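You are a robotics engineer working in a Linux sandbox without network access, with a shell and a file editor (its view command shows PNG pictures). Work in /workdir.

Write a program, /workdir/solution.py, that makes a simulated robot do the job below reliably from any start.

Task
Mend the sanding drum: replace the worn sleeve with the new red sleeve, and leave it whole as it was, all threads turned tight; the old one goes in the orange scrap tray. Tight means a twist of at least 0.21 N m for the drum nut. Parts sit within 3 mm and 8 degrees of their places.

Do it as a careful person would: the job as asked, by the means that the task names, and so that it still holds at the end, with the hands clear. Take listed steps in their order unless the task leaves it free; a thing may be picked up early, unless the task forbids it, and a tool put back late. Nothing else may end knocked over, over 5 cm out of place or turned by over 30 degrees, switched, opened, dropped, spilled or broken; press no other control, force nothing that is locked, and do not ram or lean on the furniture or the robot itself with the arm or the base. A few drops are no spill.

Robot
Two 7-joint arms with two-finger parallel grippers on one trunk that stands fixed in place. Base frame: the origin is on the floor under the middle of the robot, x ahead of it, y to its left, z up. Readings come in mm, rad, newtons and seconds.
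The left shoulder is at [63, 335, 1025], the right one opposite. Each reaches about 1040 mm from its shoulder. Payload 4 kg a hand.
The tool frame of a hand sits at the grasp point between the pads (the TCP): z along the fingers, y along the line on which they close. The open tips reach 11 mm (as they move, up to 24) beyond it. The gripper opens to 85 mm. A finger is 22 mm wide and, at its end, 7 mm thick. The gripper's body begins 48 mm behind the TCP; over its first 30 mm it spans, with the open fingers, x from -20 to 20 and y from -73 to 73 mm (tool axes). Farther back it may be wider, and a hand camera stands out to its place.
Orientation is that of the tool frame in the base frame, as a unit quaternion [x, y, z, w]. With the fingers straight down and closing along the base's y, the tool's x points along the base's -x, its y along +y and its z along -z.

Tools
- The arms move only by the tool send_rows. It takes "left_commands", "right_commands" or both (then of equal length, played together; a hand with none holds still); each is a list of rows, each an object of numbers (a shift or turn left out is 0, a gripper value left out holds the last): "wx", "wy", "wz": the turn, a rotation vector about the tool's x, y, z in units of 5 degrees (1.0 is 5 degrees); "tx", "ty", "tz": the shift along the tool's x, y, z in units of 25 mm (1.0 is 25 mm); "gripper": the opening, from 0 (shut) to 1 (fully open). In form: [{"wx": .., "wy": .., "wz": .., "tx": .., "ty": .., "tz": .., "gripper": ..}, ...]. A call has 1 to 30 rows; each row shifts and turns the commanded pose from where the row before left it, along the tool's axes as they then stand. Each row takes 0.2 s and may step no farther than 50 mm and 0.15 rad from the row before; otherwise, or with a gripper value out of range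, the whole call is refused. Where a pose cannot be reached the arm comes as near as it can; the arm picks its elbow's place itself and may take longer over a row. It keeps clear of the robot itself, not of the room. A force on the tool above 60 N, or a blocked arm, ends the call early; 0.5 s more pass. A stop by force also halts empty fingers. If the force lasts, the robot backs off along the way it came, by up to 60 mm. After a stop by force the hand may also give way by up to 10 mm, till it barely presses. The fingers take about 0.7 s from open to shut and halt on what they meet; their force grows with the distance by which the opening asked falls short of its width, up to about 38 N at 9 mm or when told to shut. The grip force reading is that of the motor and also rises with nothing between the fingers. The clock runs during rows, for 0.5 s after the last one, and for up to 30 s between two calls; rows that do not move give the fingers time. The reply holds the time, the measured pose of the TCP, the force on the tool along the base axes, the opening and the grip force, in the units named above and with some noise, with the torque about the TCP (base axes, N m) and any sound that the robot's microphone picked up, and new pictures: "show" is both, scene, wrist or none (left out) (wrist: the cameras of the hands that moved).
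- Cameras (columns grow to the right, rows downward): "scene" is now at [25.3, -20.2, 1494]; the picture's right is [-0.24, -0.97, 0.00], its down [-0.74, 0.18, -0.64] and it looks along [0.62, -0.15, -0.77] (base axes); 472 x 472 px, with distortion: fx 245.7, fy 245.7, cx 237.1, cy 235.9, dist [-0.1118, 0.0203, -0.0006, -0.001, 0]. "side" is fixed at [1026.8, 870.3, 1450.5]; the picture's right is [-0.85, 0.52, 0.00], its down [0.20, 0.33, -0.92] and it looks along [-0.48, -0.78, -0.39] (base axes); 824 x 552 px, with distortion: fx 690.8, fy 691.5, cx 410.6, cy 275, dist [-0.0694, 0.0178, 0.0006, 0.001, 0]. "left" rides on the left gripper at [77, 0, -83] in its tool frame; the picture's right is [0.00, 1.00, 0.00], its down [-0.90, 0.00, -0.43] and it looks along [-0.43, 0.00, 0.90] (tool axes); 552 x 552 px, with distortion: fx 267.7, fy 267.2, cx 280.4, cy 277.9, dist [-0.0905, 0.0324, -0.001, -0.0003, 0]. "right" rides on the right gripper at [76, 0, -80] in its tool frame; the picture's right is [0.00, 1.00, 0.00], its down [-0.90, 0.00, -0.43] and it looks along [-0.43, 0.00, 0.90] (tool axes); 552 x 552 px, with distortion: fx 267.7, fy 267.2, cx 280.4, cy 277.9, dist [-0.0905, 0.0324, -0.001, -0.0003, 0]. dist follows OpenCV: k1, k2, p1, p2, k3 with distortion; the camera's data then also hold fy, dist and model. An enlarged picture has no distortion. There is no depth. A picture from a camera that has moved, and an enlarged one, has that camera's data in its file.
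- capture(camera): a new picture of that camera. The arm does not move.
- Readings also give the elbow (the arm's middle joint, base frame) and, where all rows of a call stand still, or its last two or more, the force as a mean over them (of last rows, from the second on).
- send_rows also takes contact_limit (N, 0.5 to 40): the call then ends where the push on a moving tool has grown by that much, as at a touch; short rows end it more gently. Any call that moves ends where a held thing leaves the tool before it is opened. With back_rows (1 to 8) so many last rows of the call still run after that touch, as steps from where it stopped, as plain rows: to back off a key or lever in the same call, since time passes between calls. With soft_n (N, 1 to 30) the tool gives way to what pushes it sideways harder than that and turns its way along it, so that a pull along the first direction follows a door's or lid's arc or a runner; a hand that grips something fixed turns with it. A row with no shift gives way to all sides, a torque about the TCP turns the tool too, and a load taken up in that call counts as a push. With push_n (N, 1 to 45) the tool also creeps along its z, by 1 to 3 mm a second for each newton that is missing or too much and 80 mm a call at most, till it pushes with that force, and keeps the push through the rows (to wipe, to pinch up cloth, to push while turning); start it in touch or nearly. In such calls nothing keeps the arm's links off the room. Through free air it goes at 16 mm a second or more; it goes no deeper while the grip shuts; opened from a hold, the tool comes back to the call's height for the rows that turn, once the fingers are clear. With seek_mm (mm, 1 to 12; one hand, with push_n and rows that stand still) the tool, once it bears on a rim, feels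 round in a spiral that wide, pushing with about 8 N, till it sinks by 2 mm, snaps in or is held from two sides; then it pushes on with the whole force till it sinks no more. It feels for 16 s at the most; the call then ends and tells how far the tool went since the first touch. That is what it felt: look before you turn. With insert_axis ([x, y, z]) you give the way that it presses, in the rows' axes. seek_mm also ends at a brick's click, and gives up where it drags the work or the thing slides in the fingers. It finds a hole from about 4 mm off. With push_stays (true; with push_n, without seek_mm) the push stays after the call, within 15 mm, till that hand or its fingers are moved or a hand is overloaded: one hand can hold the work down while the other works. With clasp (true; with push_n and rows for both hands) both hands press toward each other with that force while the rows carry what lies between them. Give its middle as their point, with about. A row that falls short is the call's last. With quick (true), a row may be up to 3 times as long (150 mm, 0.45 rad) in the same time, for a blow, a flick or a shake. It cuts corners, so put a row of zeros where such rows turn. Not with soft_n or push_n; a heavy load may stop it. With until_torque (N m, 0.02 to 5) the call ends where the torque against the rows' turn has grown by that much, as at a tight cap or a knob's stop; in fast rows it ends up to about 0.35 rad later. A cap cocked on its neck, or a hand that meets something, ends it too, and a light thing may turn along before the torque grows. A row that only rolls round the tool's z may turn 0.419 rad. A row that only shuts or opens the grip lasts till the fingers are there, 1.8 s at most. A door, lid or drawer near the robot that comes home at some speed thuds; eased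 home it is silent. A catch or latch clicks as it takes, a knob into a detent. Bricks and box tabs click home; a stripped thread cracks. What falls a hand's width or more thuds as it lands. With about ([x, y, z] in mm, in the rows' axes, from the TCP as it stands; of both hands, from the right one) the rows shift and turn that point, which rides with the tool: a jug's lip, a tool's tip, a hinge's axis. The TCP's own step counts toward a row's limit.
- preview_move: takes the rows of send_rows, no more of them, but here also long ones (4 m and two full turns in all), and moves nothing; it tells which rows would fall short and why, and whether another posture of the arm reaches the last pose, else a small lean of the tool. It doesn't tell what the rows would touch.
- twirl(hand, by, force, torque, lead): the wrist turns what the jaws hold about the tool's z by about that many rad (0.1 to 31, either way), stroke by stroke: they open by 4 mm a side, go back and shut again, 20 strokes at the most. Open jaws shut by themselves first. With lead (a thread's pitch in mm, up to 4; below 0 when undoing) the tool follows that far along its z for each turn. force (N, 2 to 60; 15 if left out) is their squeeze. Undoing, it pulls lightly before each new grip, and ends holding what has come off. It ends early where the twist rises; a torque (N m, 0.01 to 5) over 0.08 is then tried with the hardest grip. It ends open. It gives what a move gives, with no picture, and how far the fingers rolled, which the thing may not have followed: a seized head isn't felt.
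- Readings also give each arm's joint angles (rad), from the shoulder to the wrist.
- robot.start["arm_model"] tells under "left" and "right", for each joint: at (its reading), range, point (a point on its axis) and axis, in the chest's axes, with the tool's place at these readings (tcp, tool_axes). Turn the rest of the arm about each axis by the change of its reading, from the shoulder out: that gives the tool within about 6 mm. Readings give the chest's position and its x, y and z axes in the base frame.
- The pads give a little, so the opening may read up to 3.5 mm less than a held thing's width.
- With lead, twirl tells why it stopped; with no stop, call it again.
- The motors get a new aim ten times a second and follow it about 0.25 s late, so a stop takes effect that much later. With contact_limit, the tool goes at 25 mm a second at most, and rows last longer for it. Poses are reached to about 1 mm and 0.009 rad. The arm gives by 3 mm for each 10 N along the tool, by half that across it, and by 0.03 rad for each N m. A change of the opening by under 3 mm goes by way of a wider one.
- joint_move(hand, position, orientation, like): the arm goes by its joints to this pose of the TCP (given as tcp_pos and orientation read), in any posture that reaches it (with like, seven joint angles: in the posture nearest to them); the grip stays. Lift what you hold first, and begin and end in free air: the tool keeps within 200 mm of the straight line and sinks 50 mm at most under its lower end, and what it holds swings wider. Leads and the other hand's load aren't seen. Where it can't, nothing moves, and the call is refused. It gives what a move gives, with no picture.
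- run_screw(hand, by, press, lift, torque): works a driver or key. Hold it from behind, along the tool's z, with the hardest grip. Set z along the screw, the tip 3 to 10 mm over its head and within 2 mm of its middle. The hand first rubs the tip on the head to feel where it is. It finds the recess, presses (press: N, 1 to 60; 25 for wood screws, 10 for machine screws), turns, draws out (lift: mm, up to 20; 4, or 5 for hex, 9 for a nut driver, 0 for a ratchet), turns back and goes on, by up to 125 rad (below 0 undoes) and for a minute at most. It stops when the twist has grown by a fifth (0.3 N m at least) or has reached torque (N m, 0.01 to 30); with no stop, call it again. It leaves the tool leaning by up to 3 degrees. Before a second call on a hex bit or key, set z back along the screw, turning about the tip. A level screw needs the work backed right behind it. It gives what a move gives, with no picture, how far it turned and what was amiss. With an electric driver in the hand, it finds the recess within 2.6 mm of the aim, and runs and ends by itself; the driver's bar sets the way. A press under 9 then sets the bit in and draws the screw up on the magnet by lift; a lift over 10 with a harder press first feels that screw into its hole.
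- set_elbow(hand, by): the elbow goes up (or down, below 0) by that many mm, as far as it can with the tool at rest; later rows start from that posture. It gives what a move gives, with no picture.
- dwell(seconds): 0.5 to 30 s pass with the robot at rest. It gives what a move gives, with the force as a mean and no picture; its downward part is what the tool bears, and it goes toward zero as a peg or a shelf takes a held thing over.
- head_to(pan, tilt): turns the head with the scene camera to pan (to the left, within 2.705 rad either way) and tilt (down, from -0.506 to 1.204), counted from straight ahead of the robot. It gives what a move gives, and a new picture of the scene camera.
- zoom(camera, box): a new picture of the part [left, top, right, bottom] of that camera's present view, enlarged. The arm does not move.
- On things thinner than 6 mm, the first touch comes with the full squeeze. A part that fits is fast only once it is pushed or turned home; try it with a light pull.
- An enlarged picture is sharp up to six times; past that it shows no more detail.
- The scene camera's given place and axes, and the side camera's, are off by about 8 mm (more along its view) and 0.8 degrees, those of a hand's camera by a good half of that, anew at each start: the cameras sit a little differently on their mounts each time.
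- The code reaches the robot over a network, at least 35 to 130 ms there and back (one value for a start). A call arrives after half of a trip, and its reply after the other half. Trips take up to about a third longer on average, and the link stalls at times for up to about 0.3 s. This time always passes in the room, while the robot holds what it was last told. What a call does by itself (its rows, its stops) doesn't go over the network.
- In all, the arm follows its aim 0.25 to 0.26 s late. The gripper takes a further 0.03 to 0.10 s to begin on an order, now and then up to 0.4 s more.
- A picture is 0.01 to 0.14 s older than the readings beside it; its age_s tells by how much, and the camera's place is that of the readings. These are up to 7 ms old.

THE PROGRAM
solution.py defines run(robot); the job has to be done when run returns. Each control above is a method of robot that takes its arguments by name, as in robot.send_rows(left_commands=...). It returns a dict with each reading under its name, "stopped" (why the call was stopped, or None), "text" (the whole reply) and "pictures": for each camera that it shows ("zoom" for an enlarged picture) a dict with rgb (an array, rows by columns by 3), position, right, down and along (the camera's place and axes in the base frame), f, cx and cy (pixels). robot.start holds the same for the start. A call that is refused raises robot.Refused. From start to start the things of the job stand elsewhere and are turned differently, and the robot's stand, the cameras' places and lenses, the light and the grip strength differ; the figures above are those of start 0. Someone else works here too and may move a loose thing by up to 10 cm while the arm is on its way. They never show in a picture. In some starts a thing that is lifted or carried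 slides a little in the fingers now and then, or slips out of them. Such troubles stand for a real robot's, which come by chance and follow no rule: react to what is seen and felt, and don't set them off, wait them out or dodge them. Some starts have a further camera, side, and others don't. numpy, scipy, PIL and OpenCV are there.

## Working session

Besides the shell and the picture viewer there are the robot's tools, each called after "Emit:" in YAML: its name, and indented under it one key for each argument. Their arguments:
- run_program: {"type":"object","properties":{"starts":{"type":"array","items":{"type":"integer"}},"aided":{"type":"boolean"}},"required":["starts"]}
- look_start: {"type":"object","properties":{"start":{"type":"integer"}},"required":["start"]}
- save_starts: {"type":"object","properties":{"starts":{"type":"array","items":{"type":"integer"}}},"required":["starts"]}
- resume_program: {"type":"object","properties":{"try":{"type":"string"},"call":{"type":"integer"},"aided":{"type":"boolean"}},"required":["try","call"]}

Start 0 reads:
time_s: 0.0
left_tcp_pos: [355.6, 122.1, 1180.1]
left_orientation: [0.0, 1.0, 0.0, 0.0]
left_ft_force: [1.1, 0.2, 0.0]
left_moment: [0.01, -0.01, 0.02]
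left_width: 85.2
left_grip_force: 0.1
left_joint angles: [0.524, 0.124, -0.101, 1.297, 0.012, 1.721, 2.519]
left_elbow: [110.8, 308.2, 1441.9]
right_tcp_pos: [407.9, -212.2, 1166.3]
right_orientation: [0.0, 1.0, 0.0, 0.0]
right_ft_force: [0.8, 0.4, 0.2]
right_moment: [-0.01, -0.02, 0.0]
right_width: 85.0
right_grip_force: 0.2
right_joint angles: [-0.288, 0.195, -0.782, 1.312, 0.138, 1.688, 2.674]
right_elbow: [133.2, -358.6, 1439.1]
chest position: [0.0, 0.1, 1024.9]
chest axes: [[1.0, 0.0, 0.0], [0.0, 1.0, 0.0], [0.0, 0.0, 1.0]]
head pan, tilt: [-0.243, 0.873]
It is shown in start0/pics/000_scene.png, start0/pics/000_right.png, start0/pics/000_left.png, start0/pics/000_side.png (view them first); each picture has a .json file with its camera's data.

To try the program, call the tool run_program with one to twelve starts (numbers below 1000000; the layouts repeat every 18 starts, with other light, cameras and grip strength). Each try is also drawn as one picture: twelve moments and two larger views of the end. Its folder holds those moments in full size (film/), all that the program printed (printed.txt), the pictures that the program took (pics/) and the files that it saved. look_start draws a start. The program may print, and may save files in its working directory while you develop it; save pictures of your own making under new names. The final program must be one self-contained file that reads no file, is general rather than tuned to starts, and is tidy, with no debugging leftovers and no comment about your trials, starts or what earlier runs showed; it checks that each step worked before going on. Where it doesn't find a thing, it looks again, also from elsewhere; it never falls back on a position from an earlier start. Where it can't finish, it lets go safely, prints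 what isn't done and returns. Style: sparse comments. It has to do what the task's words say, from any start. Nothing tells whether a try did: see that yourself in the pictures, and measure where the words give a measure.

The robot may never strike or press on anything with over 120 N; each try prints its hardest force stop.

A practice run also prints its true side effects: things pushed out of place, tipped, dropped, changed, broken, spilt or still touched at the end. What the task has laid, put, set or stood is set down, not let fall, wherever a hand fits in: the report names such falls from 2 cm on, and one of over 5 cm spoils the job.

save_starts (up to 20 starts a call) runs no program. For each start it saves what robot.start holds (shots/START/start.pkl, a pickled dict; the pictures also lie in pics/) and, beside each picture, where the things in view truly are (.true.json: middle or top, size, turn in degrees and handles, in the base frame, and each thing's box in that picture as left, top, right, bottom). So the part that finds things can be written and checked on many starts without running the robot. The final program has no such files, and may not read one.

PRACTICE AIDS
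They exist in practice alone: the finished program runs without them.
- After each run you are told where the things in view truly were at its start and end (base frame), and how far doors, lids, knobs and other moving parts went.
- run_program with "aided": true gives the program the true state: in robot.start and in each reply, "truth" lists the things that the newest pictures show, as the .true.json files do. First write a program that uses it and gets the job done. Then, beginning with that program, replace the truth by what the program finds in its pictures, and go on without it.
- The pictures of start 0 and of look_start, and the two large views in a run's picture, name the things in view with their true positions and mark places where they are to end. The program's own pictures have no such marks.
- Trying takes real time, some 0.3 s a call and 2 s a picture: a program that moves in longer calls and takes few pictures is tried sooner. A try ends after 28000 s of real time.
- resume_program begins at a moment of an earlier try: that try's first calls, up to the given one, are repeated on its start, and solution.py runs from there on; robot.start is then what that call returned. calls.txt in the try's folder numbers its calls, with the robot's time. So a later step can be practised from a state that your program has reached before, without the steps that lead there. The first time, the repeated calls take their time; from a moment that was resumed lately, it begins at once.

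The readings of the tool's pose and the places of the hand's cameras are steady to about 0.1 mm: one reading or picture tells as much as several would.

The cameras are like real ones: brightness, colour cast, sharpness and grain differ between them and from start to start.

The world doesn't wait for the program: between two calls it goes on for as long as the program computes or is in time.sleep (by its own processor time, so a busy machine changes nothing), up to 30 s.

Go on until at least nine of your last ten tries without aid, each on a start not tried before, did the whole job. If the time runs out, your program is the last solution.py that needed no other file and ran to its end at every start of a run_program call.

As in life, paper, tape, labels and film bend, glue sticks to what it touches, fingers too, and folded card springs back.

```bash
cd /workdir; ls -laR . | head -50; cat start0/pics/*.json; nproc; free -g; python3 -V
```

```text
.:
total 16
drwxr-xr-x  4 agent agent 4096 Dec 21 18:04 .
drwxr-xr-x 22 root  root  4096 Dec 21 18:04 ..
drwxr-xr-x  2 agent agent 4096 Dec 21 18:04 pics
drwxr-xr-x  3 agent agent 4096 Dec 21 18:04 start0

./pics:
total 8
drwxr-xr-x 2 agent agent 4096 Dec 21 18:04 .
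drwxr-xr-x 4 agent agent 4096 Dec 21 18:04 ..

./start0:
total 12
drwxr-xr-x 3 agent agent 4096 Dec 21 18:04 .
drwxr-xr-x 4 agent agent 4096 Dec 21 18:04 ..
drwxr-xr-x 2 agent agent 4096 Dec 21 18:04 pics

./start0/pics:
total 1708
drwxr-xr-x 2 agent agent   4096 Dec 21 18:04 .
drwxr-xr-x 3 agent agent   4096 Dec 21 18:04 ..
-rw-r--r-- 1 agent agent    272 Jan  1  1970 000_left.json
-rw-r--r-- 1 agent agent 420053 Jan  1  1970 000_left.png
-rw-r--r-- 1 agent agent    270 Jan  1  1970 000_right.json
-rw-r--r-- 1 agent agent 372542 Jan  1  1970 000_right.png
-rw-r--r-- 1 agent agent    275 Jan  1  1970 000_scene.json
-rw-r--r-- 1 agent agent 308428 Jan  1  1970 000_scene.png
-rw-r--r-- 1 agent agent    274 Jan  1  1970 000_side.json
-rw-r--r-- 1 agent agent 618102 Jan  1  1970 000_side.png
{"position": [279.1, 122.8, 1262.2], "right": [-0.0001, 1.0, -0.0002], "down": [0.902, 0.0002, 0.4318], "along": [0.4318, -0.0001, -0.902], "f": 267.7, "cx": 280.4, "cy": 277.9, "fy": 267.2, "dist": [-0.0905, 0.0324, -0.001, -0.0003, 0], "model": "radial", "age_s": 0.048}{"position": [331.7, -212.2, 1247.1], "right": [-0.0003, 1.0, 0.0], "down": [0.9019, 0.0004, 0.4319], "along": [0.4319, 0.0001, -0.9019], "f": 267.7, "cx": 280.4, "cy": 277.9, "fy": 267.2, "dist": [-0.0905, 0.0324, -0.001, -0.0003, 0], "model": "radial", "age_s": 0.022}{"position": [25.3, -20.2, 1494.0], "right": [-0.2409, -0.9706, 0.0], "down": [-0.7432, 0.1845, -0.6432], "along": [0.6242, -0.1549, -0.7657], "f": 245.7, "cx": 237.1, "cy": 235.9, "fy": 245.7, "dist": [-0.1118, 0.0203, -0.0006, -0.001, 0], "model": "radial", "age_s": 0.026}{"position": [1026.8, 870.3, 1450.5], "right": [-0.8521, 0.5234, 0.0], "down": [0.2043, 0.3326, -0.9207], "along": [-0.4819, -0.7845, -0.3904], "f": 690.8, "cx": 410.6, "cy": 275.0, "fy":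 691.5, "dist": [-0.0694, 0.0178, 0.0006, 0.001, 0], "model": "radial", "age_s": 0.115}2
               total        used        free      shared  buff/cache   available
Mem:               3           0           3           0           0           3
Swap:              0           0           0
Python 3.13.15
```

View /workdir/start0/pics/000_scene.png

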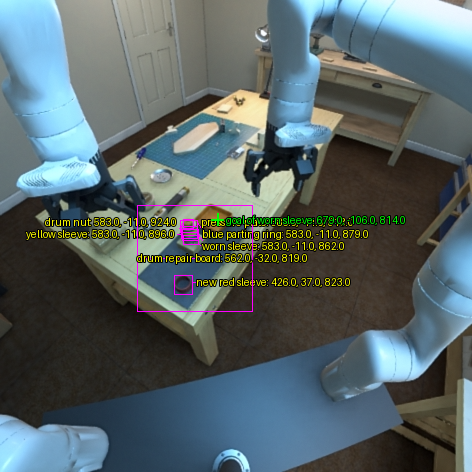

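View /workdir/start0/pics/000_right.png

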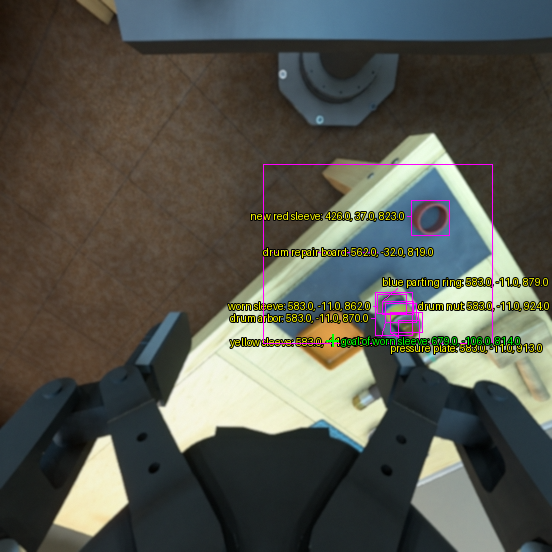

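View /workdir/start0/pics/000_left.png

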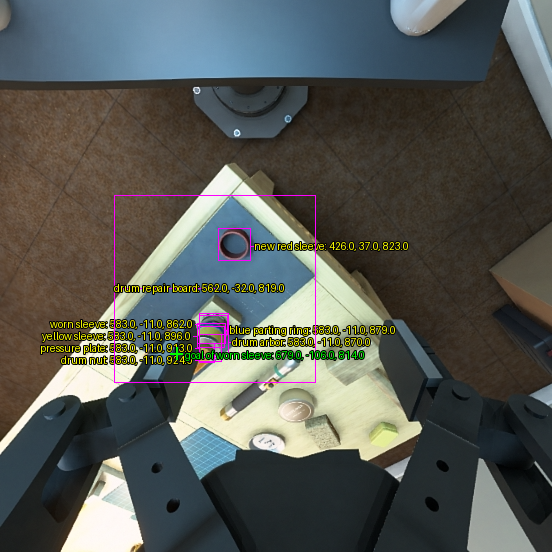

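View /workdir/start0/pics/000_side.png

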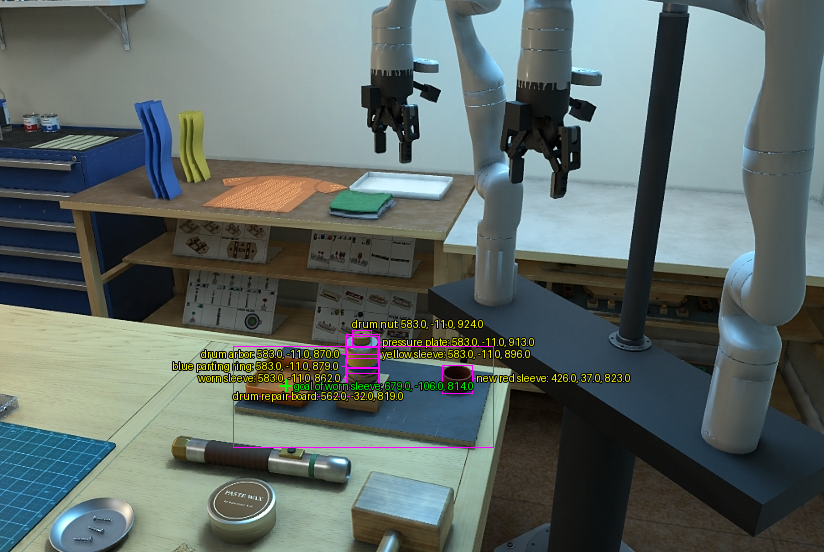

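Emit:
save_starts:
  starts: [0,1,2,3,4,5,6,7,8,9,10,11,12,13,14,15,16,17]

```text
shots/0: start.pkl, pics/000_scene.true.json, pics/000_right.true.json, pics/000_left.true.json, pics/000_side.true.json
shots/1: start.pkl, pics/000_scene.true.json, pics/000_right.true.json, pics/000_left.true.json, pics/000_side.true.json
shots/2: start.pkl, pics/000_scene.true.json, pics/000_right.true.json, pics/000_left.true.json, pics/000_side.true.json
shots/3: start.pkl, pics/000_scene.true.json, pics/000_right.true.json, pics/000_left.true.json, pics/000_side.true.json
shots/4: start.pkl, pics/000_scene.true.json, pics/000_right.true.json, pics/000_left.true.json, pics/000_side.true.json
shots/5: start.pkl, pics/000_scene.true.json, pics/000_right.true.json, pics/000_left.true.json, pics/000_side.true.json
shots/6: start.pkl, pics/000_scene.true.json, pics/000_right.true.json, pics/000_left.true.json, pics/000_side.true.json
shots/7: start.pkl, pics/000_scene.true.json, pics/000_right.true.json, pics/000_left.true.json, pics/000_side.true.json
shots/8: start.pkl, pics/000_scene.true.json, pics/000_right.true.json, pics/000_left.true.json, pics/000_side.true.json
shots/9: start.pkl, pics/000_scene.true.json, pics/000_right.true.json, pics/000_left.true.json, pics/000_side.true.json
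shots/10: start.pkl, pics/000_scene.true.json, pics/000_right.true.json, pics/000_left.true.json, pics/000_side.true.json
shots/11: start.pkl, pics/000_scene.true.json, pics/000_right.true.json, pics/000_left.true.json, pics/000_side.true.json
shots/12: start.pkl, pics/000_scene.true.json, pics/000_right.true.json, pics/000_left.true.json, pics/000_side.true.json
shots/13: start.pkl, pics/000_scene.true.json, pics/000_right.true.json, pics/000_left.true.json, pics/000_side.true.json
shots/14: start.pkl, pics/000_scene.true.json, pics/000_right.true.json, pics/000_left.true.json, pics/000_side.true.json
shots/15: start.pkl, pics/000_scene.true.json, pics/000_right.true.json, pics/000_left.true.json, pics/000_side.true.json
shots/16: start.pkl, pics/000_scene.true.json, pics/000_right.true.json, pics/000_left.true.json, pics/000_side.true.json
shots/17: start.pkl, pics/000_scene.true.json, pics/000_right.true.json, pics/000_left.true.json, pics/000_side.true.json
```

```bash
cd /workdir; ls -R shots/0; cat shots/0/pics/000_side.true.json; echo; python3 -c "
import pickle
s=pickle.load(open('shots/0/start.pkl','rb'))
for k,v in s.items():
    if k=='pictures':
        for c,p in v.items(): print(c,{a:(b.shape if a=='rgb' else b) for a,b in p.items()})
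    else: print(k,':',v)
"; pip list 2>/dev/null
```

```text
shots/0:
pics
start.pkl

shots/0/pics:
000_left.json
000_left.png
000_left.true.json
000_right.json
000_right.png
000_right.true.json
000_scene.json
000_scene.png
000_scene.true.json
000_side.json
000_side.png
000_side.true.json
{"time_s": 0.0, "things": [{"name": "new red sleeve", "centre": [426.0, 37.0, 823.0], "size": [51.0, 51.0, 26.0], "yaw": -143.0, "tilt": 0, "foot_top_z": [810.0, 836.0], "box": [442, 365, 472, 393]}, {"name": "blue parting ring", "centre": [583.0, -11.0, 879.0], "size": [54.0, 54.0, 8.0], "yaw": 135.0, "tilt": 0, "foot_top_z": [875.0, 883.0], "box": [345, 358, 379, 373]}, {"name": "yellow sleeve", "centre": [583.0, -11.0, 896.0], "size": [51.0, 51.0, 26.0], "yaw": 135.0, "tilt": 0, "foot_top_z": [883.0, 909.0], "box": [346, 347, 378, 368]}, {"name": "pressure plate", "centre": [583.0, -11.0, 913.0], "size": [52.0, 52.0, 8.0], "yaw": 135.0, "tilt": 0, "foot_top_z": [909.0, 917.0], "box": [345, 336, 378, 354]}, {"name": "drum nut", "centre": [583.0, -11.0, 924.0], "size": [30.0, 30.0, 14.0], "yaw": 135.0, "tilt": 0, "foot_top_z": [917.0, 931.0], "box": [352, 330, 371, 346]}, {"name": "worn sleeve", "centre": [583.0, -11.0, 862.0], "size": [51.0, 51.0, 26.0], "yaw": 135.0, "tilt": 0, "foot_top_z": [849.0, 875.0], "box": [347, 367, 378, 387]}, {"name": "scrap", "top": [679.0, -106.0, 814.0], "size": [104.0, 104.0], "yaw": 135.0}, {"name": "drum arbor", "centre": [583.0, -11.0, 870.0], "size": [54.0, 54.0, 119.0], "yaw": 135.0, "tilt": 0, "foot_top_z": [810.0, 929.0], "box": [346, 334, 379, 389]}, {"name": "drum repair board", "centre": [562.0, -32.0, 819.0], "size": [400.0, 210.0, 41.0], "yaw": 135.0, "tilt": 0, "foot_top_z": [799.0, 840.0], "box": [233, 346, 493, 447]}]}
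stopped : None
text : time_s: 0.0
left_tcp_pos: [355.6, 122.1, 1180.1]
left_orientation: [0.0, 1.0, 0.0, 0.0]
left_ft_force: [1.1, 0.2, 0.0]
left_moment: [0.01, -0.01, 0.02]
left_width: 85.2
left_grip_force: 0.1
left_joint angles: [0.524, 0.124, -0.101, 1.297, 0.012, 1.721, 2.519]
left_elbow: [110.8, 308.2, 1441.9]
right_tcp_pos: [407.9, -212.2, 1166.3]
right_orientation: [0.0, 1.0, 0.0, 0.0]
right_ft_force: [0.8, 0.4, 0.2]
right_moment: [-0.01, -0.02, 0.0]
right_width: 85.0
right_grip_force: 0.2
right_joint angles: [-0.288, 0.195, -0.782, 1.312, 0.138, 1.688, 2.674]
right_elbow: [133.2, -358.6, 1439.1]
chest position: [0.0, 0.1, 1024.9]
chest axes: [[1.0, 0.0, 0.0], [0.0, 1.0, 0.0], [0.0, 0.0, 1.0]]
head pan, tilt: [-0.243, 0.873]
time_s : 0.0
left_tcp_pos : [355.6, 122.1, 1180.1]
left_orientation : [0.0, 1.0, 0.0, 0.0]
left_ft_force : [1.1, 0.2, 0.0]
left_moment : [0.01, -0.01, 0.02]
left_width : 85.2
left_grip_force : 0.1
left_joint angles : [0.524, 0.124, -0.101, 1.297, 0.012, 1.721, 2.519]
left_elbow : [110.8, 308.2, 1441.9]
right_tcp_pos : [407.9, -212.2, 1166.3]
right_orientation : [0.0, 1.0, 0.0, 0.0]
right_ft_force : [0.8, 0.4, 0.2]
right_moment : [-0.01, -0.02, 0.0]
right_width : 85.0
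right_grip_force : 0.2
right_joint angles : [-0.288, 0.195, -0.782, 1.312, 0.138, 1.688, 2.674]
right_elbow : [133.2, -358.6, 1439.1]
chest position : [0.0, 0.1, 1024.9]
chest axes : [[1.0, 0.0, 0.0], [0.0, 1.0, 0.0], [0.0, 0.0, 1.0]]
head pan, tilt : [-0.243, 0.873]
scene {'position': array([  25.3,  -20.2, 1494. ]), 'right': array([-0.2409, -0.9706,  0.    ]), 'down': array([-0.7432,  0.1845, -0.6432]), 'along': array([ 0.6242, -0.1549, -0.7657]), 'f': 245.7, 'cx': 237.1, 'cy': 235.9, 'fy': 245.7, 'dist': array([-0.1118,  0.0203, -0.0006, -0.001 ,  0.    ]), 'model': 'radial', 'age_s': 0.026, 'rgb': (472, 472, 3)}
right {'position': array([ 331.7, -212.2, 1247.1]), 'right': array([-3.e-04,  1.e+00,  0.e+00]), 'down': array([9.019e-01, 4.000e-04, 4.319e-01]), 'along': array([ 4.319e-01,  1.000e-04, -9.019e-01]), 'f': 267.7, 'cx': 280.4, 'cy': 277.9, 'fy': 267.2, 'dist': array([-0.0905,  0.0324, -0.001 , -0.0003,  0.    ]), 'model': 'radial', 'age_s': 0.022, 'rgb': (552, 552, 3)}
left {'position': array([ 279.1,  122.8, 1262.2]), 'right': array([-1.e-04,  1.e+00, -2.e-04]), 'down': array([9.020e-01, 2.000e-04, 4.318e-01]), 'along': array([ 4.318e-01, -1.000e-04, -9.020e-01]), 'f': 267.7, 'cx': 280.4, 'cy': 277.9, 'fy': 267.2, 'dist': array([-0.0905,  0.0324, -0.001 , -0.0003,  0.    ]), 'model': 'radial', 'age_s': 0.048, 'rgb': (552, 552, 3)}
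side {'position': array([1026.8,  870.3, 1450.5]), 'right': array([-0.8521,  0.5234,  0.    ]), 'down': array([ 0.2043,  0.3326, -0.9207]), 'along': array([-0.4819, -0.7845, -0.3904]), 'f': 690.8, 'cx': 410.6, 'cy': 275.0, 'fy': 691.5, 'dist': array([-0.0694,  0.0178,  0.0006,  0.001 ,  0.    ]), 'model': 'radial', 'age_s': 0.115, 'rgb': (552, 824, 3)}
arm_model : {'left': {'at': [0.52412, 0.12444, -0.10158, 1.29713, 0.01274, 1.72072, 2.51868], 'range': [[-3.05433, 3.05433], [-2.19911, 2.19911], [-3.05433, 3.05433], [0.03491, 2.53073], [-3.05433, 3.05433], [-2.04204, 2.04204], [-3.05433, 3.05433]], 'point': [[60.0, 330.0, -128.4], [62.7, 334.7, 0.0], [88.5, 327.1, 208.8], [107.3, 308.9, 417.6], [271.0, 183.5, 448.8], [356.0, 122.2, 464.6], [355.9, 122.1, 297.2]], 'axis': [[0.0, 0.0, -1.0], [0.5004, 0.8658, 0.0], [0.1074, -0.0621, 0.9923], [0.5849, 0.811, -0.0126], [0.8031, -0.5768, 0.1494], [0.5834, 0.8122, 0.0], [0.0, 0.0, -1.0]], 'slides': [False, False, False, False, False, False, False], 'tcp': [355.9, 122.1, 155.1], 'tool_axes': [[-1.0, 0.0, 0.0], [0.0, 1.0, 0.0], [0.0, 0.0, -1.0]]}, 'right': {'at': [-0.2878, 0.19565, -0.78103, 1.31336, 0.13823, 1.68704, 2.67419], 'range': [[-3.05433, 3.05433], [-2.19911, 2.19911], [-3.05433, 3.05433], [0.03491, 2.53073], [-3.05433, 3.05433], [-2.04204, 2.04204], [-3.05433, 3.05433]], 'point': [[60.0, -330.0, -128.4], [58.5, -335.2, 0.0], [95.9, -352.9, 206.4], [132.2, -358.9, 413.6], [314.0, -260.0, 438.7], [407.9, -212.5, 451.0], [407.9, -212.3, 283.6]], 'axis': [[0.0, 0.0, 1.0], [0.2838, 0.9589, 0.0], [-0.1864, 0.0552, -0.9809], [-0.4606, 0.877, 0.1369], [-0.8867, -0.4476, -0.1162], [-0.4506, 0.8927, 0.0], [-0.0003, -0.0002, 1.0]], 'slides': [False, False, False, False, False, False, False], 'tcp': [407.9, -212.2, 141.5], 'tool_axes':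 [[-1.0, 0.0, -0.0003], [0.0, 1.0, 0.0002], [0.0003, 0.0002, -1.0]]}}
```

```bash
cd /workdir; cat > truth.py <<'E'
import json,glob,pickle
def things(s):
    d={}
    for f in glob.glob(f'shots/{s}/pics/*.true.json'):
        for t in json.load(open(f))['things']: d[t['name']]=t
    return d
if __name__=='__main__':
  import sys
  for s in (map(int,sys.argv[1:]) if len(sys.argv)>1 else range(18)):
    st=pickle.load(open(f'shots/{s}/start.pkl','rb'))
    print('==',s,st['left_tcp_pos'],st['right_tcp_pos'],st['chest position'],st['head pan, tilt'],list(st['pictures']), st['left_orientation'])
    for n,t in sorted(things(s).items(),key=lambda x:x[1].get('centre',x[1].get('top'))[2]):
        print('  ',n,t.get('centre',t.get('top')),t['size'],t['yaw'],t.get('foot_top_z'))
E
python3 truth.py; python3 -c "
import cv2,scipy,numpy,PIL;print(cv2.__version__,scipy.__version__,numpy.__version__)
try:
  import matplotlib;print('mpl')
except Exception as e: print(e)"
```

```text
== 0 [355.6, 122.1, 1180.1] [407.9, -212.2, 1166.3] [0.0, 0.1, 1024.9] [-0.243, 0.873] ['scene', 'right', 'left', 'side'] [0.0, 1.0, 0.0, 0.0]
   scrap [679.0, -106.0, 814.0] [104.0, 104.0] 135.0 None
   drum repair board [562.0, -32.0, 819.0] [400.0, 210.0, 41.0] 135.0 [799.0, 840.0]
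   new red sleeve [426.0, 37.0, 823.0] [51.0, 51.0, 26.0] -143.0 [810.0, 836.0]
   worn sleeve [583.0, -11.0, 862.0] [51.0, 51.0, 26.0] 135.0 [849.0, 875.0]
   drum arbor [583.0, -11.0, 870.0] [54.0, 54.0, 119.0] 135.0 [810.0, 929.0]
   blue parting ring [583.0, -11.0, 879.0] [54.0, 54.0, 8.0] 135.0 [875.0, 883.0]
   yellow sleeve [583.0, -11.0, 896.0] [51.0, 51.0, 26.0] 135.0 [883.0, 909.0]
   pressure plate [583.0, -11.0, 913.0] [52.0, 52.0, 8.0] 135.0 [909.0, 917.0]
   drum nut [583.0, -11.0, 924.0] [30.0, 30.0, 14.0] 135.0 [917.0, 931.0]
== 1 [425.3, 174.5, 1108.3] [324.8, -189.9, 1205.7] [0.0, -0.0, 1025.0] [-0.066, 1.007] ['scene', 'right', 'left', 'side'] [0.0, 1.0, 0.0, 0.0]
   scrap [714.0, -141.0, 814.0] [104.0, 104.0] 135.0 None
   drum repair board [598.0, -67.0, 819.0] [400.0, 210.0, 41.0] 135.0 [799.0, 840.0]
   new red sleeve [530.0, -97.0, 823.0] [51.0, 51.0, 26.0] 168.0 [810.0, 836.0]
   wooden mallet [799.0, 318.0, 829.0] [307.0, 115.0, 61.0] -139.0 [799.0, 860.0]
   worn sleeve [619.0, -46.0, 862.0] [51.0, 51.0, 26.0] 135.0 [849.0, 875.0]
   drum arbor [619.0, -46.0, 870.0] [54.0, 54.0, 119.0] 135.0 [810.0, 929.0]
   blue parting ring [619.0, -46.0, 879.0] [54.0, 54.0, 8.0] 135.0 [875.0, 883.0]
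   yellow sleeve [619.0, -46.0, 896.0] [51.0, 51.0, 26.0] 135.0 [883.0, 909.0]
   pressure plate [619.0, -46.0, 913.0] [52.0, 52.0, 8.0] 135.0 [909.0, 917.0]
   drum nut [619.0, -46.0, 924.0] [30.0, 30.0, 14.0] 135.0 [917.0, 931.0]
== 2 [405.0, 217.6, 1161.3] [434.2, -151.2, 1124.8] [-0.0, 0.1, 1024.9] [0.019, 0.901] ['scene', 'right', 'left', 'side'] [0.0, 1.0, 0.0, 0.0]
   scrap [608.0, -35.0, 814.0] [104.0, 104.0] 135.0 None
   drum repair board [491.0, 39.0, 819.0] [400.0, 210.0, 41.0] 135.0 [799.0, 840.0]
   new red sleeve [448.0, 172.0, 823.0] [51.0, 51.0, 26.0] 109.0 [810.0, 836.0]
   orange scrap tray [608.0, -35.0, 824.0] [110.0, 110.0, 28.0] 135.0 [810.0, 838.0]
   wooden mallet [693.0, 424.0, 829.0] [307.0, 115.0, 61.0] -139.0 [799.0, 860.0]
4.12.0 1.16.1 2.3.5
No module named 'matplotlib'Traceback (most recent call last):
  File "/workdir/truth.py", line 13, in <module>
    print('  ',n,t.get('centre',t.get('top')),t['size'],t['yaw'],t.get('foot_top_z'))
                                              ~^^^^^^^^
KeyError: 'size'
```

```bash
cd /workdir; sed -i "s/t\['size'\],t\['yaw'\]/t.get('size'),t.get('yaw')/" truth.py; python3 truth.py | tail -n +22
```

```text
== 2 [405.0, 217.6, 1161.3] [434.2, -151.2, 1124.8] [-0.0, 0.1, 1024.9] [0.019, 0.901] ['scene', 'right', 'left', 'side'] [0.0, 1.0, 0.0, 0.0]
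   scrap [608.0, -35.0, 814.0] [104.0, 104.0] 135.0 None
   drum repair board [491.0, 39.0, 819.0] [400.0, 210.0, 41.0] 135.0 [799.0, 840.0]
   new red sleeve [448.0, 172.0, 823.0] [51.0, 51.0, 26.0] 109.0 [810.0, 836.0]
   orange scrap tray [608.0, -35.0, 824.0] [110.0, 110.0, 28.0] 135.0 [810.0, 838.0]
   wooden mallet [693.0, 424.0, 829.0] [307.0, 115.0, 61.0] -139.0 [799.0, 860.0]
   hilt button [683.0, 167.0, 839.0] None None None
   worn sleeve [513.0, 60.0, 862.0] [51.0, 51.0, 26.0] 135.0 [849.0, 875.0]
   drum arbor [513.0, 60.0, 870.0] [54.0, 54.0, 119.0] 135.0 [810.0, 929.0]
   blue parting ring [513.0, 60.0, 879.0] [54.0, 54.0, 8.0] 135.0 [875.0, 883.0]
   yellow sleeve [513.0, 60.0, 896.0] [51.0, 51.0, 26.0] 135.0 [883.0, 909.0]
   pressure plate [513.0, 60.0, 913.0] [52.0, 52.0, 8.0] 135.0 [909.0, 917.0]
   drum nut [513.0, 60.0, 924.0] [30.0, 30.0, 14.0] 135.0 [917.0, 931.0]
== 3 [453.0, 79.0, 1105.7] [404.0, -363.3, 1164.8] [0.1, 0.1, 1024.8] [-0.304, 0.944] ['scene', 'right', 'left', 'side'] [0.0, 1.0, 0.0, 0.0]
   scrap [643.0, -212.0, 814.0] [104.0, 104.0] 135.0 None
   prop hilt [756.0, -44.0, 818.0] [38.0, 35.0, 268.0] 138.0 [799.0, 837.0]
   drum repair board [527.0, -138.0, 819.0] [400.0, 210.0, 41.0] 135.0 [799.0, 840.0]
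   new red sleeve [449.0, -128.0, 823.0] [51.0, 51.0, 26.0] 159.0 [810.0, 836.0]
   orange scrap tray [643.0, -212.0, 824.0] [110.0, 110.0, 28.0] 135.0 [810.0, 838.0]
   wooden mallet [728.0, 247.0, 829.0] [307.0, 115.0, 61.0] -139.0 [799.0, 860.0]
   hilt button [718.0, -10.0, 839.0] None None None
   worn sleeve [548.0, -117.0, 862.0] [51.0, 51.0, 26.0] 135.0 [849.0, 875.0]
   drum arbor [548.0, -117.0, 870.0] [54.0, 54.0, 119.0] 135.0 [810.0, 929.0]
   blue parting ring [548.0, -117.0, 879.0] [54.0, 54.0, 8.0] 135.0 [875.0, 883.0]
   yellow sleeve [548.0, -117.0, 896.0] [51.0, 51.0, 26.0] 135.0 [883.0, 909.0]
   pressure plate [548.0, -117.0, 913.0] [52.0, 52.0, 8.0] 135.0 [909.0, 917.0]
   drum nut [548.0, -117.0, 924.0] [30.0, 30.0, 14.0] 135.0 [917.0, 931.0]
== 4 [357.1, 118.5, 1145.0] [426.5, -171.8, 1154.2] [-0.2, 0.1, 1024.8] [-0.237, 1.005] ['scene', 'right', 'left', 'side'] [0.0, 1.0, 0.0, 0.0]
   scrap [750.0, -106.0, 814.0] [104.0, 104.0] 135.0 None
   drum repair board [633.0, -32.0, 819.0] [400.0, 210.0, 41.0] 135.0 [799.0, 840.0]
   new red sleeve [554.0, 69.0, 823.0] [51.0, 51.0, 26.0] 164.0 [810.0, 836.0]
   worn sleeve [654.0, -11.0, 862.0] [51.0, 51.0, 26.0] 135.0 [849.0, 875.0]
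   drum arbor [654.0, -11.0, 870.0] [54.0, 54.0, 119.0] 135.0 [810.0, 929.0]
   blue parting ring [654.0, -11.0, 879.0] [54.0, 54.0, 8.0] 135.0 [875.0, 883.0]
   yellow sleeve [654.0, -11.0, 896.0] [51.0, 51.0, 26.0] 135.0 [883.0, 909.0]
   pressure plate [654.0, -11.0, 913.0] [52.0, 52.0, 8.0] 135.0 [909.0, 917.0]
   drum nut [654.0, -11.0, 924.0] [30.0, 30.0, 14.0] 135.0 [917.0, 931.0]
== 5 [434.2, 151.3, 1106.6] [392.0, -240.1, 1152.7] [-0.0, 0.0, 1024.7] [-0.265, 0.831] ['scene', 'right', 'left', 'side'] [0.0, 1.0, 0.0, 0.0]
   scrap [608.0, -177.0, 814.0] [104.0, 104.0] 135.0 None
   prop hilt [721.0, -9.0, 818.0] [38.0, 35.0, 268.0] 138.0 [799.0, 837.0]
   drum repair board [491.0, -103.0, 819.0] [400.0, 210.0, 41.0] 135.0 [799.0, 840.0]
   new red sleeve [370.0, 19.0, 823.0] [51.0, 51.0, 26.0] -119.0 [810.0, 836.0]
   orange scrap tray [608.0, -177.0, 824.0] [110.0, 110.0, 28.0] 135.0 [810.0, 838.0]
   wooden mallet [693.0, 283.0, 829.0] [307.0, 115.0, 61.0] -139.0 [799.0, 860.0]
   paste wax tin lid [778.0, 85.0, 830.0] [91.0, 89.0, 11.0] 135.0 [825.0, 836.0]
   hilt button [683.0, 25.0, 839.0] None None None
   worn sleeve [513.0, -81.0, 862.0] [51.0, 51.0, 26.0] 135.0 [849.0, 875.0]
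   drum arbor [513.0, -81.0, 870.0] [54.0, 54.0, 119.0] 135.0 [810.0, 929.0]
   blue parting ring [513.0, -81.0, 879.0] [54.0, 54.0, 8.0] 135.0 [875.0, 883.0]
   yellow sleeve [513.0, -81.0, 896.0] [51.0, 51.0, 26.0] 135.0 [883.0, 909.0]
   pressure plate [513.0, -81.0, 913.0] [52.0, 52.0, 8.0] 135.0 [909.0, 917.0]
   drum nut [513.0, -81.0, 924.0] [30.0, 30.0, 14.0] 135.0 [917.0, 931.0]
== 6 [355.2, 123.9, 1187.5] [389.9, -244.0, 1159.7] [-0.1, 0.1, 1024.7] [-0.223, 0.871] ['scene', 'right', 'left', 'side'] [0.0, 1.0, 0.0, 0.0]
   scrap [643.0, -141.0, 814.0] [104.0, 104.0] 135.0 None
   drum repair board [527.0, -67.0, 819.0] [400.0, 210.0, 41.0] 135.0 [799.0, 840.0]
   new red sleeve [441.0, -25.0, 823.0] [51.0, 51.0, 26.0] -13.0 [810.0, 836.0]
   orange scrap tray [643.0, -141.0, 824.0] [110.0, 110.0, 28.0] 135.0 [810.0, 838.0]
   worn sleeve [548.0, -46.0, 862.0] [51.0, 51.0, 26.0] 135.0 [849.0, 875.0]
   drum arbor [548.0, -46.0, 870.0] [54.0, 54.0, 119.0] 135.0 [810.0, 929.0]
   blue parting ring [548.0, -46.0, 879.0] [54.0, 54.0, 8.0] 135.0 [875.0, 883.0]
   yellow sleeve [548.0, -46.0, 896.0] [51.0, 51.0, 26.0] 135.0 [883.0, 909.0]
   pressure plate [548.0, -46.0, 913.0] [52.0, 52.0, 8.0] 135.0 [909.0, 917.0]
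   drum nut [548.0, -46.0, 924.0] [30.0, 30.0, 14.0] 135.0 [917.0, 931.0]
== 7 [346.9, 145.5, 1169.6] [433.7, -152.3, 1134.0] [-0.0, 0.0, 1024.8] [0.12, 1.077] ['scene', 'right', 'left', 'side'] [0.0, 1.0, 0.0, 0.0]
   scrap [455.0, -105.0, 814.0] [104.0, 104.0] 90.0 None
   prop hilt [653.0, -66.0, 818.0] [38.0, 35.0, 268.0] 93.0 [799.0, 837.0]
   drum repair board [425.0, 30.0, 819.0] [400.0, 210.0, 41.0] 90.0 [799.0, 840.0]
   new red sleeve [468.0, 125.0, 823.0] [51.0, 51.0, 26.0] -15.0 [810.0, 836.0]
   orange scrap tray [455.0, -105.0, 824.0] [110.0, 110.0, 28.0] 90.0 [810.0, 838.0]
   hilt button [651.0, -15.0, 839.0] None None None
   worn sleeve [455.0, 30.0, 862.0] [51.0, 51.0, 26.0] 90.0 [849.0, 875.0]
   drum arbor [455.0, 30.0, 870.0] [54.0, 54.0, 119.0] 90.0 [810.0, 929.0]
   blue parting ring [455.0, 30.0, 879.0] [54.0, 54.0, 8.0] 90.0 [875.0, 883.0]
   yellow sleeve [455.0, 30.0, 896.0] [51.0, 51.0, 26.0] 90.0 [883.0, 909.0]
   pressure plate [455.0, 30.0, 913.0] [52.0, 52.0, 8.0] 90.0 [909.0, 917.0]
   drum nut [455.0, 30.0, 924.0] [30.0, 30.0, 14.0] 90.0 [917.0, 931.0]
== 8 [395.9, 234.2, 1174.3] [446.8, -108.5, 1083.5] [0.1, 0.1, 1024.8] [0.192, 0.918] ['scene', 'right', 'left', 'side'] [0.0, 1.0, 0.0, 0.0]
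   scrap [573.0, 0.0, 814.0] [104.0, 104.0] 135.0 None
   drum repair board [456.0, 74.0, 819.0] [400.0, 210.0, 41.0] 135.0 [799.0, 840.0]
   new red sleeve [439.0, 21.0, 823.0] [51.0, 51.0, 26.0] -18.0 [810.0, 836.0]
   orange scrap tray [573.0, 0.0, 824.0] [110.0, 110.0, 28.0] 135.0 [810.0, 838.0]
   wooden mallet [658.0, 460.0, 829.0] [307.0, 115.0, 61.0] -139.0 [799.0, 860.0]
   hilt button [648.0, 202.0, 839.0] None None None
   worn sleeve [477.0, 95.0, 862.0] [51.0, 51.0, 26.0] 135.0 [849.0, 875.0]
   drum arbor [477.0, 95.0, 870.0] [54.0, 54.0, 119.0] 135.0 [810.0, 929.0]
   blue parting ring [477.0, 95.0, 879.0] [54.0, 54.0, 8.0] 135.0 [875.0, 883.0]
   yellow sleeve [477.0, 95.0, 896.0] [51.0, 51.0, 26.0] 135.0 [883.0, 909.0]
   pressure plate [477.0, 95.0, 913.0] [52.0, 52.0, 8.0] 135.0 [909.0, 917.0]
   drum nut [477.0, 95.0, 924.0] [30.0, 30.0, 14.0] 135.0 [917.0, 931.0]
== 9 [366.7, 83.8, 1156.3] [318.8, -199.7, 1205.5] [-0.2, -0.0, 1024.9] [0.03, 1.03] ['scene', 'right', 'left', 'side'] [0.0, 1.0, 0.0, 0.0]
   scrap [679.0, -177.0, 814.0] [104.0, 104.0] 135.0 None
   drum repair board [562.0, -103.0, 819.0] [400.0, 210.0, 41.0] 135.0 [799.0, 840.0]
   new red sleeve [435.0, 1.0, 823.0] [51.0, 51.0, 26.0] -4.0 [810.0, 836.0]
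   worn sleeve [583.0, -81.0, 862.0] [51.0, 51.0, 26.0] 135.0 [849.0, 875.0]
   drum arbor [583.0, -81.0, 870.0] [54.0, 54.0, 119.0] 135.0 [810.0, 929.0]
   blue parting ring [583.0, -81.0, 879.0] [54.0, 54.0, 8.0] 135.0 [875.0, 883.0]
   yellow sleeve [583.0, -81.0, 896.0] [51.0, 51.0, 26.0] 135.0 [883.0, 909.0]
   pressure plate [583.0, -81.0, 913.0] [52.0, 52.0, 8.0] 135.0 [909.0, 917.0]
   drum nut [583.0, -81.0, 924.0] [30.0, 30.0, 14.0] 135.0 [917.0, 931.0]
== 10 [409.6, 208.9, 1141.6] [339.4, -162.2, 1200.5] [0.0, -0.1, 1024.7] [-0.213, 1.063] ['scene', 'right', 'left', 'side'] [0.0, 1.0, 0.0, 0.0]
   scrap [679.0, -106.0, 814.0] [104.0, 104.0] 135.0 None
   drum repair board [562.0, -32.0, 819.0] [400.0, 210.0, 41.0] 135.0 [799.0, 840.0]
   new red sleeve [460.0, 75.0, 823.0] [51.0, 51.0, 26.0] 159.0 [810.0, 836.0]
   wooden mallet [764.0, 354.0, 829.0] [307.0, 115.0, 61.0] -139.0 [799.0, 860.0]
   worn sleeve [583.0, -11.0, 862.0] [51.0, 51.0, 26.0] 135.0 [849.0, 875.0]
   drum arbor [583.0, -11.0, 870.0] [54.0, 54.0, 119.0] 135.0 [810.0, 929.0]
   blue parting ring [583.0, -11.0, 879.0] [54.0, 54.0, 8.0] 135.0 [875.0, 883.0]
   yellow sleeve [583.0, -11.0, 896.0] [51.0, 51.0, 26.0] 135.0 [883.0, 909.0]
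   pressure plate [583.0, -11.0, 913.0] [52.0, 52.0, 8.0] 135.0 [909.0, 917.0]
   drum nut [583.0, -11.0, 924.0] [30.0, 30.0, 14.0] 135.0 [917.0, 931.0]
== 11 [436.4, 145.0, 1083.5] [407.5, -213.0, 1150.0] [0.2, -0.2, 1024.7] [-0.051, 1.031] ['scene', 'right', 'left', 'side'] [-0.001, 1.0, 0.0, 0.0]
   scrap [405.0, -155.0, 814.0] [104.0, 104.0] 90.0 None
   prop hilt [603.0, -116.0, 818.0] [38.0, 35.0, 268.0] 93.0 [799.0, 837.0]
   drum repair board [375.0, -20.0, 819.0] [400.0, 210.0, 41.0] 90.0 [799.0, 840.0]
   new red sleeve [360.0, 128.0, 823.0] [51.0, 51.0, 26.0] -23.0 [810.0, 836.0]
   orange scrap tray [405.0, -155.0, 824.0] [110.0, 110.0, 28.0] 90.0 [810.0, 838.0]
   wooden mallet [790.0, 110.0, 829.0] [307.0, 115.0, 61.0] 176.0 [799.0, 860.0]
   paste wax tin lid [710.0, -90.0, 830.0] [91.0, 89.0, 11.0] 90.0 [825.0, 836.0]
   hilt button [601.0, -65.0, 839.0] None None None
   worn sleeve [405.0, -20.0, 862.0] [51.0, 51.0, 26.0] 90.0 [849.0, 875.0]
   drum arbor [405.0, -20.0, 870.0] [54.0, 54.0, 119.0] 90.0 [810.0, 929.0]
   blue parting ring [405.0, -20.0, 879.0] [54.0, 54.0, 8.0] 90.0 [875.0, 883.0]
   yellow sleeve [405.0, -20.0, 896.0] [51.0, 51.0, 26.0] 90.0 [883.0, 909.0]
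   pressure plate [405.0, -20.0, 913.0] [52.0, 52.0, 8.0] 90.0 [909.0, 917.0]
   drum nut [405.0, -20.0, 924.0] [30.0, 30.0, 14.0] 90.0 [917.0, 931.0]
== 12 [354.7, 125.6, 1159.9] [367.9, -276.1, 1183.2] [-0.0, 0.0, 1024.8] [-0.033, 0.85] ['scene', 'right', 'left', 'side'] [0.0, 1.0, 0.0, 0.0]
   scrap [608.0, -177.0, 814.0] [104.0, 104.0] 135.0 None
   drum repair board [491.0, -103.0, 819.0] [400.0, 210.0, 41.0] 135.0 [799.0, 840.0]
   new red sleeve [485.0, 4.0, 823.0] [51.0, 51.0, 26.0] 57.0 [810.0, 836.0]
   orange scrap tray [608.0, -177.0, 824.0] [110.0, 110.0, 28.0] 135.0 [810.0, 838.0]
   wooden mallet [693.0, 283.0, 829.0] [307.0, 115.0, 61.0] -139.0 [799.0, 860.0]
   worn sleeve [513.0, -81.0, 862.0] [51.0, 51.0, 26.0] 135.0 [849.0, 875.0]
   drum arbor [513.0, -81.0, 870.0] [54.0, 54.0, 119.0] 135.0 [810.0, 929.0]
   blue parting ring [513.0, -81.0, 879.0] [54.0, 54.0, 8.0] 135.0 [875.0, 883.0]
   yellow sleeve [513.0, -81.0, 896.0] [51.0, 51.0, 26.0] 135.0 [883.0, 909.0]
   pressure plate [513.0, -81.0, 913.0] [52.0, 52.0, 8.0] 135.0 [909.0, 917.0]
   drum nut [513.0, -81.0, 924.0] [30.0, 30.0, 14.0] 135.0 [917.0, 931.0]
== 13 [351.8, 133.8, 1177.5] [399.2, -228.1, 1148.8] [0.3, 0.0, 1024.8] [0.03, 0.97] ['scene', 'right', 'left', 'side'] [0.0, 1.0, 0.0, 0.0]
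   scrap [405.0, -155.0, 814.0] [104.0, 104.0] 90.0 None
   prop hilt [603.0, -116.0, 818.0] [38.0, 35.0, 268.0] 93.0 [799.0, 837.0]
   drum repair board [375.0, -20.0, 819.0] [400.0, 210.0, 41.0] 90.0 [799.0, 840.0]
   new red sleeve [379.0, 140.0, 823.0] [51.0, 51.0, 26.0] 63.0 [810.0, 836.0]
   orange scrap tray [405.0, -155.0, 824.0] [110.0, 110.0, 28.0] 90.0 [810.0, 838.0]
   hilt button [601.0, -65.0, 839.0] None None None
   worn sleeve [405.0, -20.0, 862.0] [51.0, 51.0, 26.0] 90.0 [849.0, 875.0]
   drum arbor [405.0, -20.0, 870.0] [54.0, 54.0, 119.0] 90.0 [810.0, 929.0]
   blue parting ring [405.0, -20.0, 879.0] [54.0, 54.0, 8.0] 90.0 [875.0, 883.0]
   yellow sleeve [405.0, -20.0, 896.0] [51.0, 51.0, 26.0] 90.0 [883.0, 909.0]
   pressure plate [405.0, -20.0, 913.0] [52.0, 52.0, 8.0] 90.0 [909.0, 917.0]
   drum nut [405.0, -20.0, 924.0] [30.0, 30.0, 14.0] 90.0 [917.0, 931.0]
== 14 [422.5, 181.9, 1137.5] [363.1, -98.6, 1146.4] [0.1, -0.1, 1025.0] [-0.033, 0.948] ['scene', 'right', 'left', 'side'] [0.0, 1.0, 0.0, 0.0]
   scrap [455.0, -105.0, 814.0] [104.0, 104.0] 90.0 None
   prop hilt [653.0, -66.0, 818.0] [38.0, 35.0, 268.0] 93.0 [799.0, 837.0]
   drum repair board [425.0, 30.0, 819.0] [400.0, 210.0, 41.0] 90.0 [799.0, 840.0]
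   new red sleeve [397.0, 116.0, 823.0] [51.0, 51.0, 26.0] 94.0 [810.0, 836.0]
   orange scrap tray [455.0, -105.0, 824.0] [110.0, 110.0, 28.0] 90.0 [810.0, 838.0]
   hilt button [651.0, -15.0, 839.0] None None None
   worn sleeve [455.0, 30.0, 862.0] [51.0, 51.0, 26.0] 90.0 [849.0, 875.0]
   drum arbor [455.0, 30.0, 870.0] [54.0, 54.0, 119.0] 90.0 [810.0, 929.0]
   blue parting ring [455.0, 30.0, 879.0] [54.0, 54.0, 8.0] 90.0 [875.0, 883.0]
   yellow sleeve [455.0, 30.0, 896.0] [51.0, 51.0, 26.0] 90.0 [883.0, 909.0]
   pressure plate [455.0, 30.0, 913.0] [52.0, 52.0, 8.0] 90.0 [909.0, 917.0]
   drum nut [455.0, 30.0, 924.0] [30.0, 30.0, 14.0] 90.0 [917.0, 931.0]
== 15 [449.8, 95.3, 1083.4] [377.8, -262.6, 1161.8] [-0.0, -0.1, 1024.9] [-0.283, 0.991] ['scene', 'right', 'left', 'side'] [0.0, 1.0, 0.0, 0.0]
   scrap [608.0, -177.0, 814.0] [104.0, 104.0] 135.0 None
   paste wax tin [778.0, 85.0, 816.0] [84.0, 84.0, 34.0] 135.0 [799.0, 833.0]
   prop hilt [721.0, -9.0, 818.0] [38.0, 35.0, 268.0] 138.0 [799.0, 837.0]
   drum repair board [491.0, -103.0, 819.0] [400.0, 210.0, 41.0] 135.0 [799.0, 840.0]
   new red sleeve [409.0, -101.0, 823.0] [51.0, 51.0, 26.0] -59.0 [810.0, 836.0]
   orange scrap tray [608.0, -177.0, 824.0] [110.0, 110.0, 28.0] 135.0 [810.0, 838.0]
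   wooden mallet [693.0, 283.0, 829.0] [307.0, 115.0, 61.0] -139.0 [799.0, 860.0]
   paste wax tin lid [778.0, 85.0, 830.0] [91.0, 89.0, 11.0] 135.0 [825.0, 836.0]
   hilt button [683.0, 25.0, 839.0] None None None
   worn sleeve [513.0, -81.0, 862.0] [51.0, 51.0, 26.0] 135.0 [849.0, 875.0]
   drum arbor [513.0, -81.0, 870.0] [54.0, 54.0, 119.0] 135.0 [810.0, 929.0]
   blue parting ring [513.0, -81.0, 879.0] [54.0, 54.0, 8.0] 135.0 [875.0, 883.0]
   yellow sleeve [513.0, -81.0, 896.0] [51.0, 51.0, 26.0] 135.0 [883.0, 909.0]
   pressure plate [513.0, -81.0, 913.0] [52.0, 52.0, 8.0] 135.0 [909.0, 917.0]
   drum nut [513.0, -81.0, 924.0] [30.0, 30.0, 14.0] 135.0 [917.0, 931.0]
== 16 [452.4, 82.3, 1108.4] [334.4, -172.0, 1174.0] [-0.2, 0.1, 1024.9] [-0.127, 0.846] ['scene', 'right', 'left', 'side'] [-0.001, 1.0, 0.0, 0.001]
   scrap [608.0, -177.0, 814.0] [104.0, 104.0] 135.0 None
   paste wax tin [778.0, 85.0, 816.0] [84.0, 84.0, 34.0] 135.0 [799.0, 833.0]
   prop hilt [721.0, -9.0, 818.0] [38.0, 35.0, 268.0] 138.0 [799.0, 837.0]
   drum repair board [491.0, -103.0, 819.0] [400.0, 210.0, 41.0] 135.0 [799.0, 840.0]
   new red sleeve [447.0, -13.0, 823.0] [51.0, 51.0, 26.0] -38.0 [810.0, 836.0]
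   orange scrap tray [608.0, -177.0, 824.0] [110.0, 110.0, 28.0] 135.0 [810.0, 838.0]
   wooden mallet [693.0, 283.0, 829.0] [307.0, 115.0, 61.0] -139.0 [799.0, 860.0]
   paste wax tin lid [778.0, 85.0, 830.0] [91.0, 89.0, 11.0] 135.0 [825.0, 836.0]
   hilt button [683.0, 25.0, 839.0] None None None
   worn sleeve [513.0, -81.0, 862.0] [51.0, 51.0, 26.0] 135.0 [849.0, 875.0]
   drum arbor [513.0, -81.0, 870.0] [54.0, 54.0, 119.0] 135.0 [810.0, 929.0]
   blue parting ring [513.0, -81.0, 879.0] [54.0, 54.0, 8.0] 135.0 [875.0, 883.0]
   yellow sleeve [513.0, -81.0, 896.0] [51.0, 51.0, 26.0] 135.0 [883.0, 909.0]
   pressure plate [513.0, -81.0, 913.0] [52.0, 52.0, 8.0] 135.0 [909.0, 917.0]
   drum nut [513.0, -81.0, 924.0] [30.0, 30.0, 14.0] 135.0 [917.0, 931.0]
== 17 [334.0, 172.7, 1208.6] [343.7, -152.7, 1201.7] [0.0, 0.1, 1025.0] [-0.075, 0.801] ['scene', 'right', 'left', 'side'] [0.0, 1.0, 0.0, 0.0]
   scrap [679.0, -106.0, 814.0] [104.0, 104.0] 135.0 None
   new red sleeve [515.0, 93.0, 823.0] [51.0, 51.0, 26.0] -8.0 [810.0, 836.0]
   worn sleeve [583.0, -11.0, 862.0] [51.0, 51.0, 26.0] 135.0 [849.0, 875.0]
   drum arbor [583.0, -11.0, 870.0] [54.0, 54.0, 119.0] 135.0 [810.0, 929.0]
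   blue parting ring [583.0, -11.0, 879.0] [54.0, 54.0, 8.0] 135.0 [875.0, 883.0]
   yellow sleeve [583.0, -11.0, 896.0] [51.0, 51.0, 26.0] 135.0 [883.0, 909.0]
   pressure plate [583.0, -11.0, 913.0] [52.0, 52.0, 8.0] 135.0 [909.0, 917.0]
   drum nut [583.0, -11.0, 924.0] [30.0, 30.0, 14.0] 135.0 [917.0, 931.0]
```

```bash
cd /workdir; mkdir -p v; cat > mont.py <<'E'
import sys,cv2,numpy as np
def mont(ims,cols,out,size=None):
    if size: ims=[cv2.resize(i,size,interpolation=cv2.INTER_AREA if i.shape[1]>size[0] else cv2.INTER_CUBIC) for i in ims]
    h=max(i.shape[0] for i in ims);w=max(i.shape[1] for i in ims)
    rows=(len(ims)+cols-1)//cols
    M=np.zeros((rows*h,cols*w,3),np.uint8)
    for k,i in enumerate(ims):
        M[k//cols*h:k//cols*h+i.shape[0],k%cols*w:k%cols*w+i.shape[1]]=i
    cv2.imwrite(out,M)
if __name__=='__main__':
    out=sys.argv[1];cols=int(sys.argv[2]);sz=int(sys.argv[3])
    ims=[]
    for f in sys.argv[4:]:
        i=cv2.imread(f)
        if sz: i=cv2.resize(i,(sz,int(sz*i.shape[0]/i.shape[1])),interpolation=cv2.INTER_AREA if i.shape[1]>sz else cv2.INTER_CUBIC)
        cv2.putText(i,'/'.join(f.split('/')[-3::2])[-30:],(3,12),0,0.45,(0,255,255),1)
        ims.append(i)
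    mont(ims,cols,out)
E
python3 mont.py v/scenes.png 4 0 $(for i in 0 1 2 3 4 5 6 7 8 9 10 11; do echo shots/$i/pics/000_scene.png; done)
python3 mont.py v/lefts.png 4 460 $(for i in 0 1 2 3 4 5 6 7 8 9 10 11; do echo shots/$i/pics/000_left.png; done)
python3 -c "
import cv2
i=cv2.imread('shots/0/pics/000_side.png')[310:460,220:510]
cv2.imwrite('v/a.png',cv2.resize(i,None,fx=5,fy=5,interpolation=cv2.INTER_CUBIC))"
```

```text
(no output)
```

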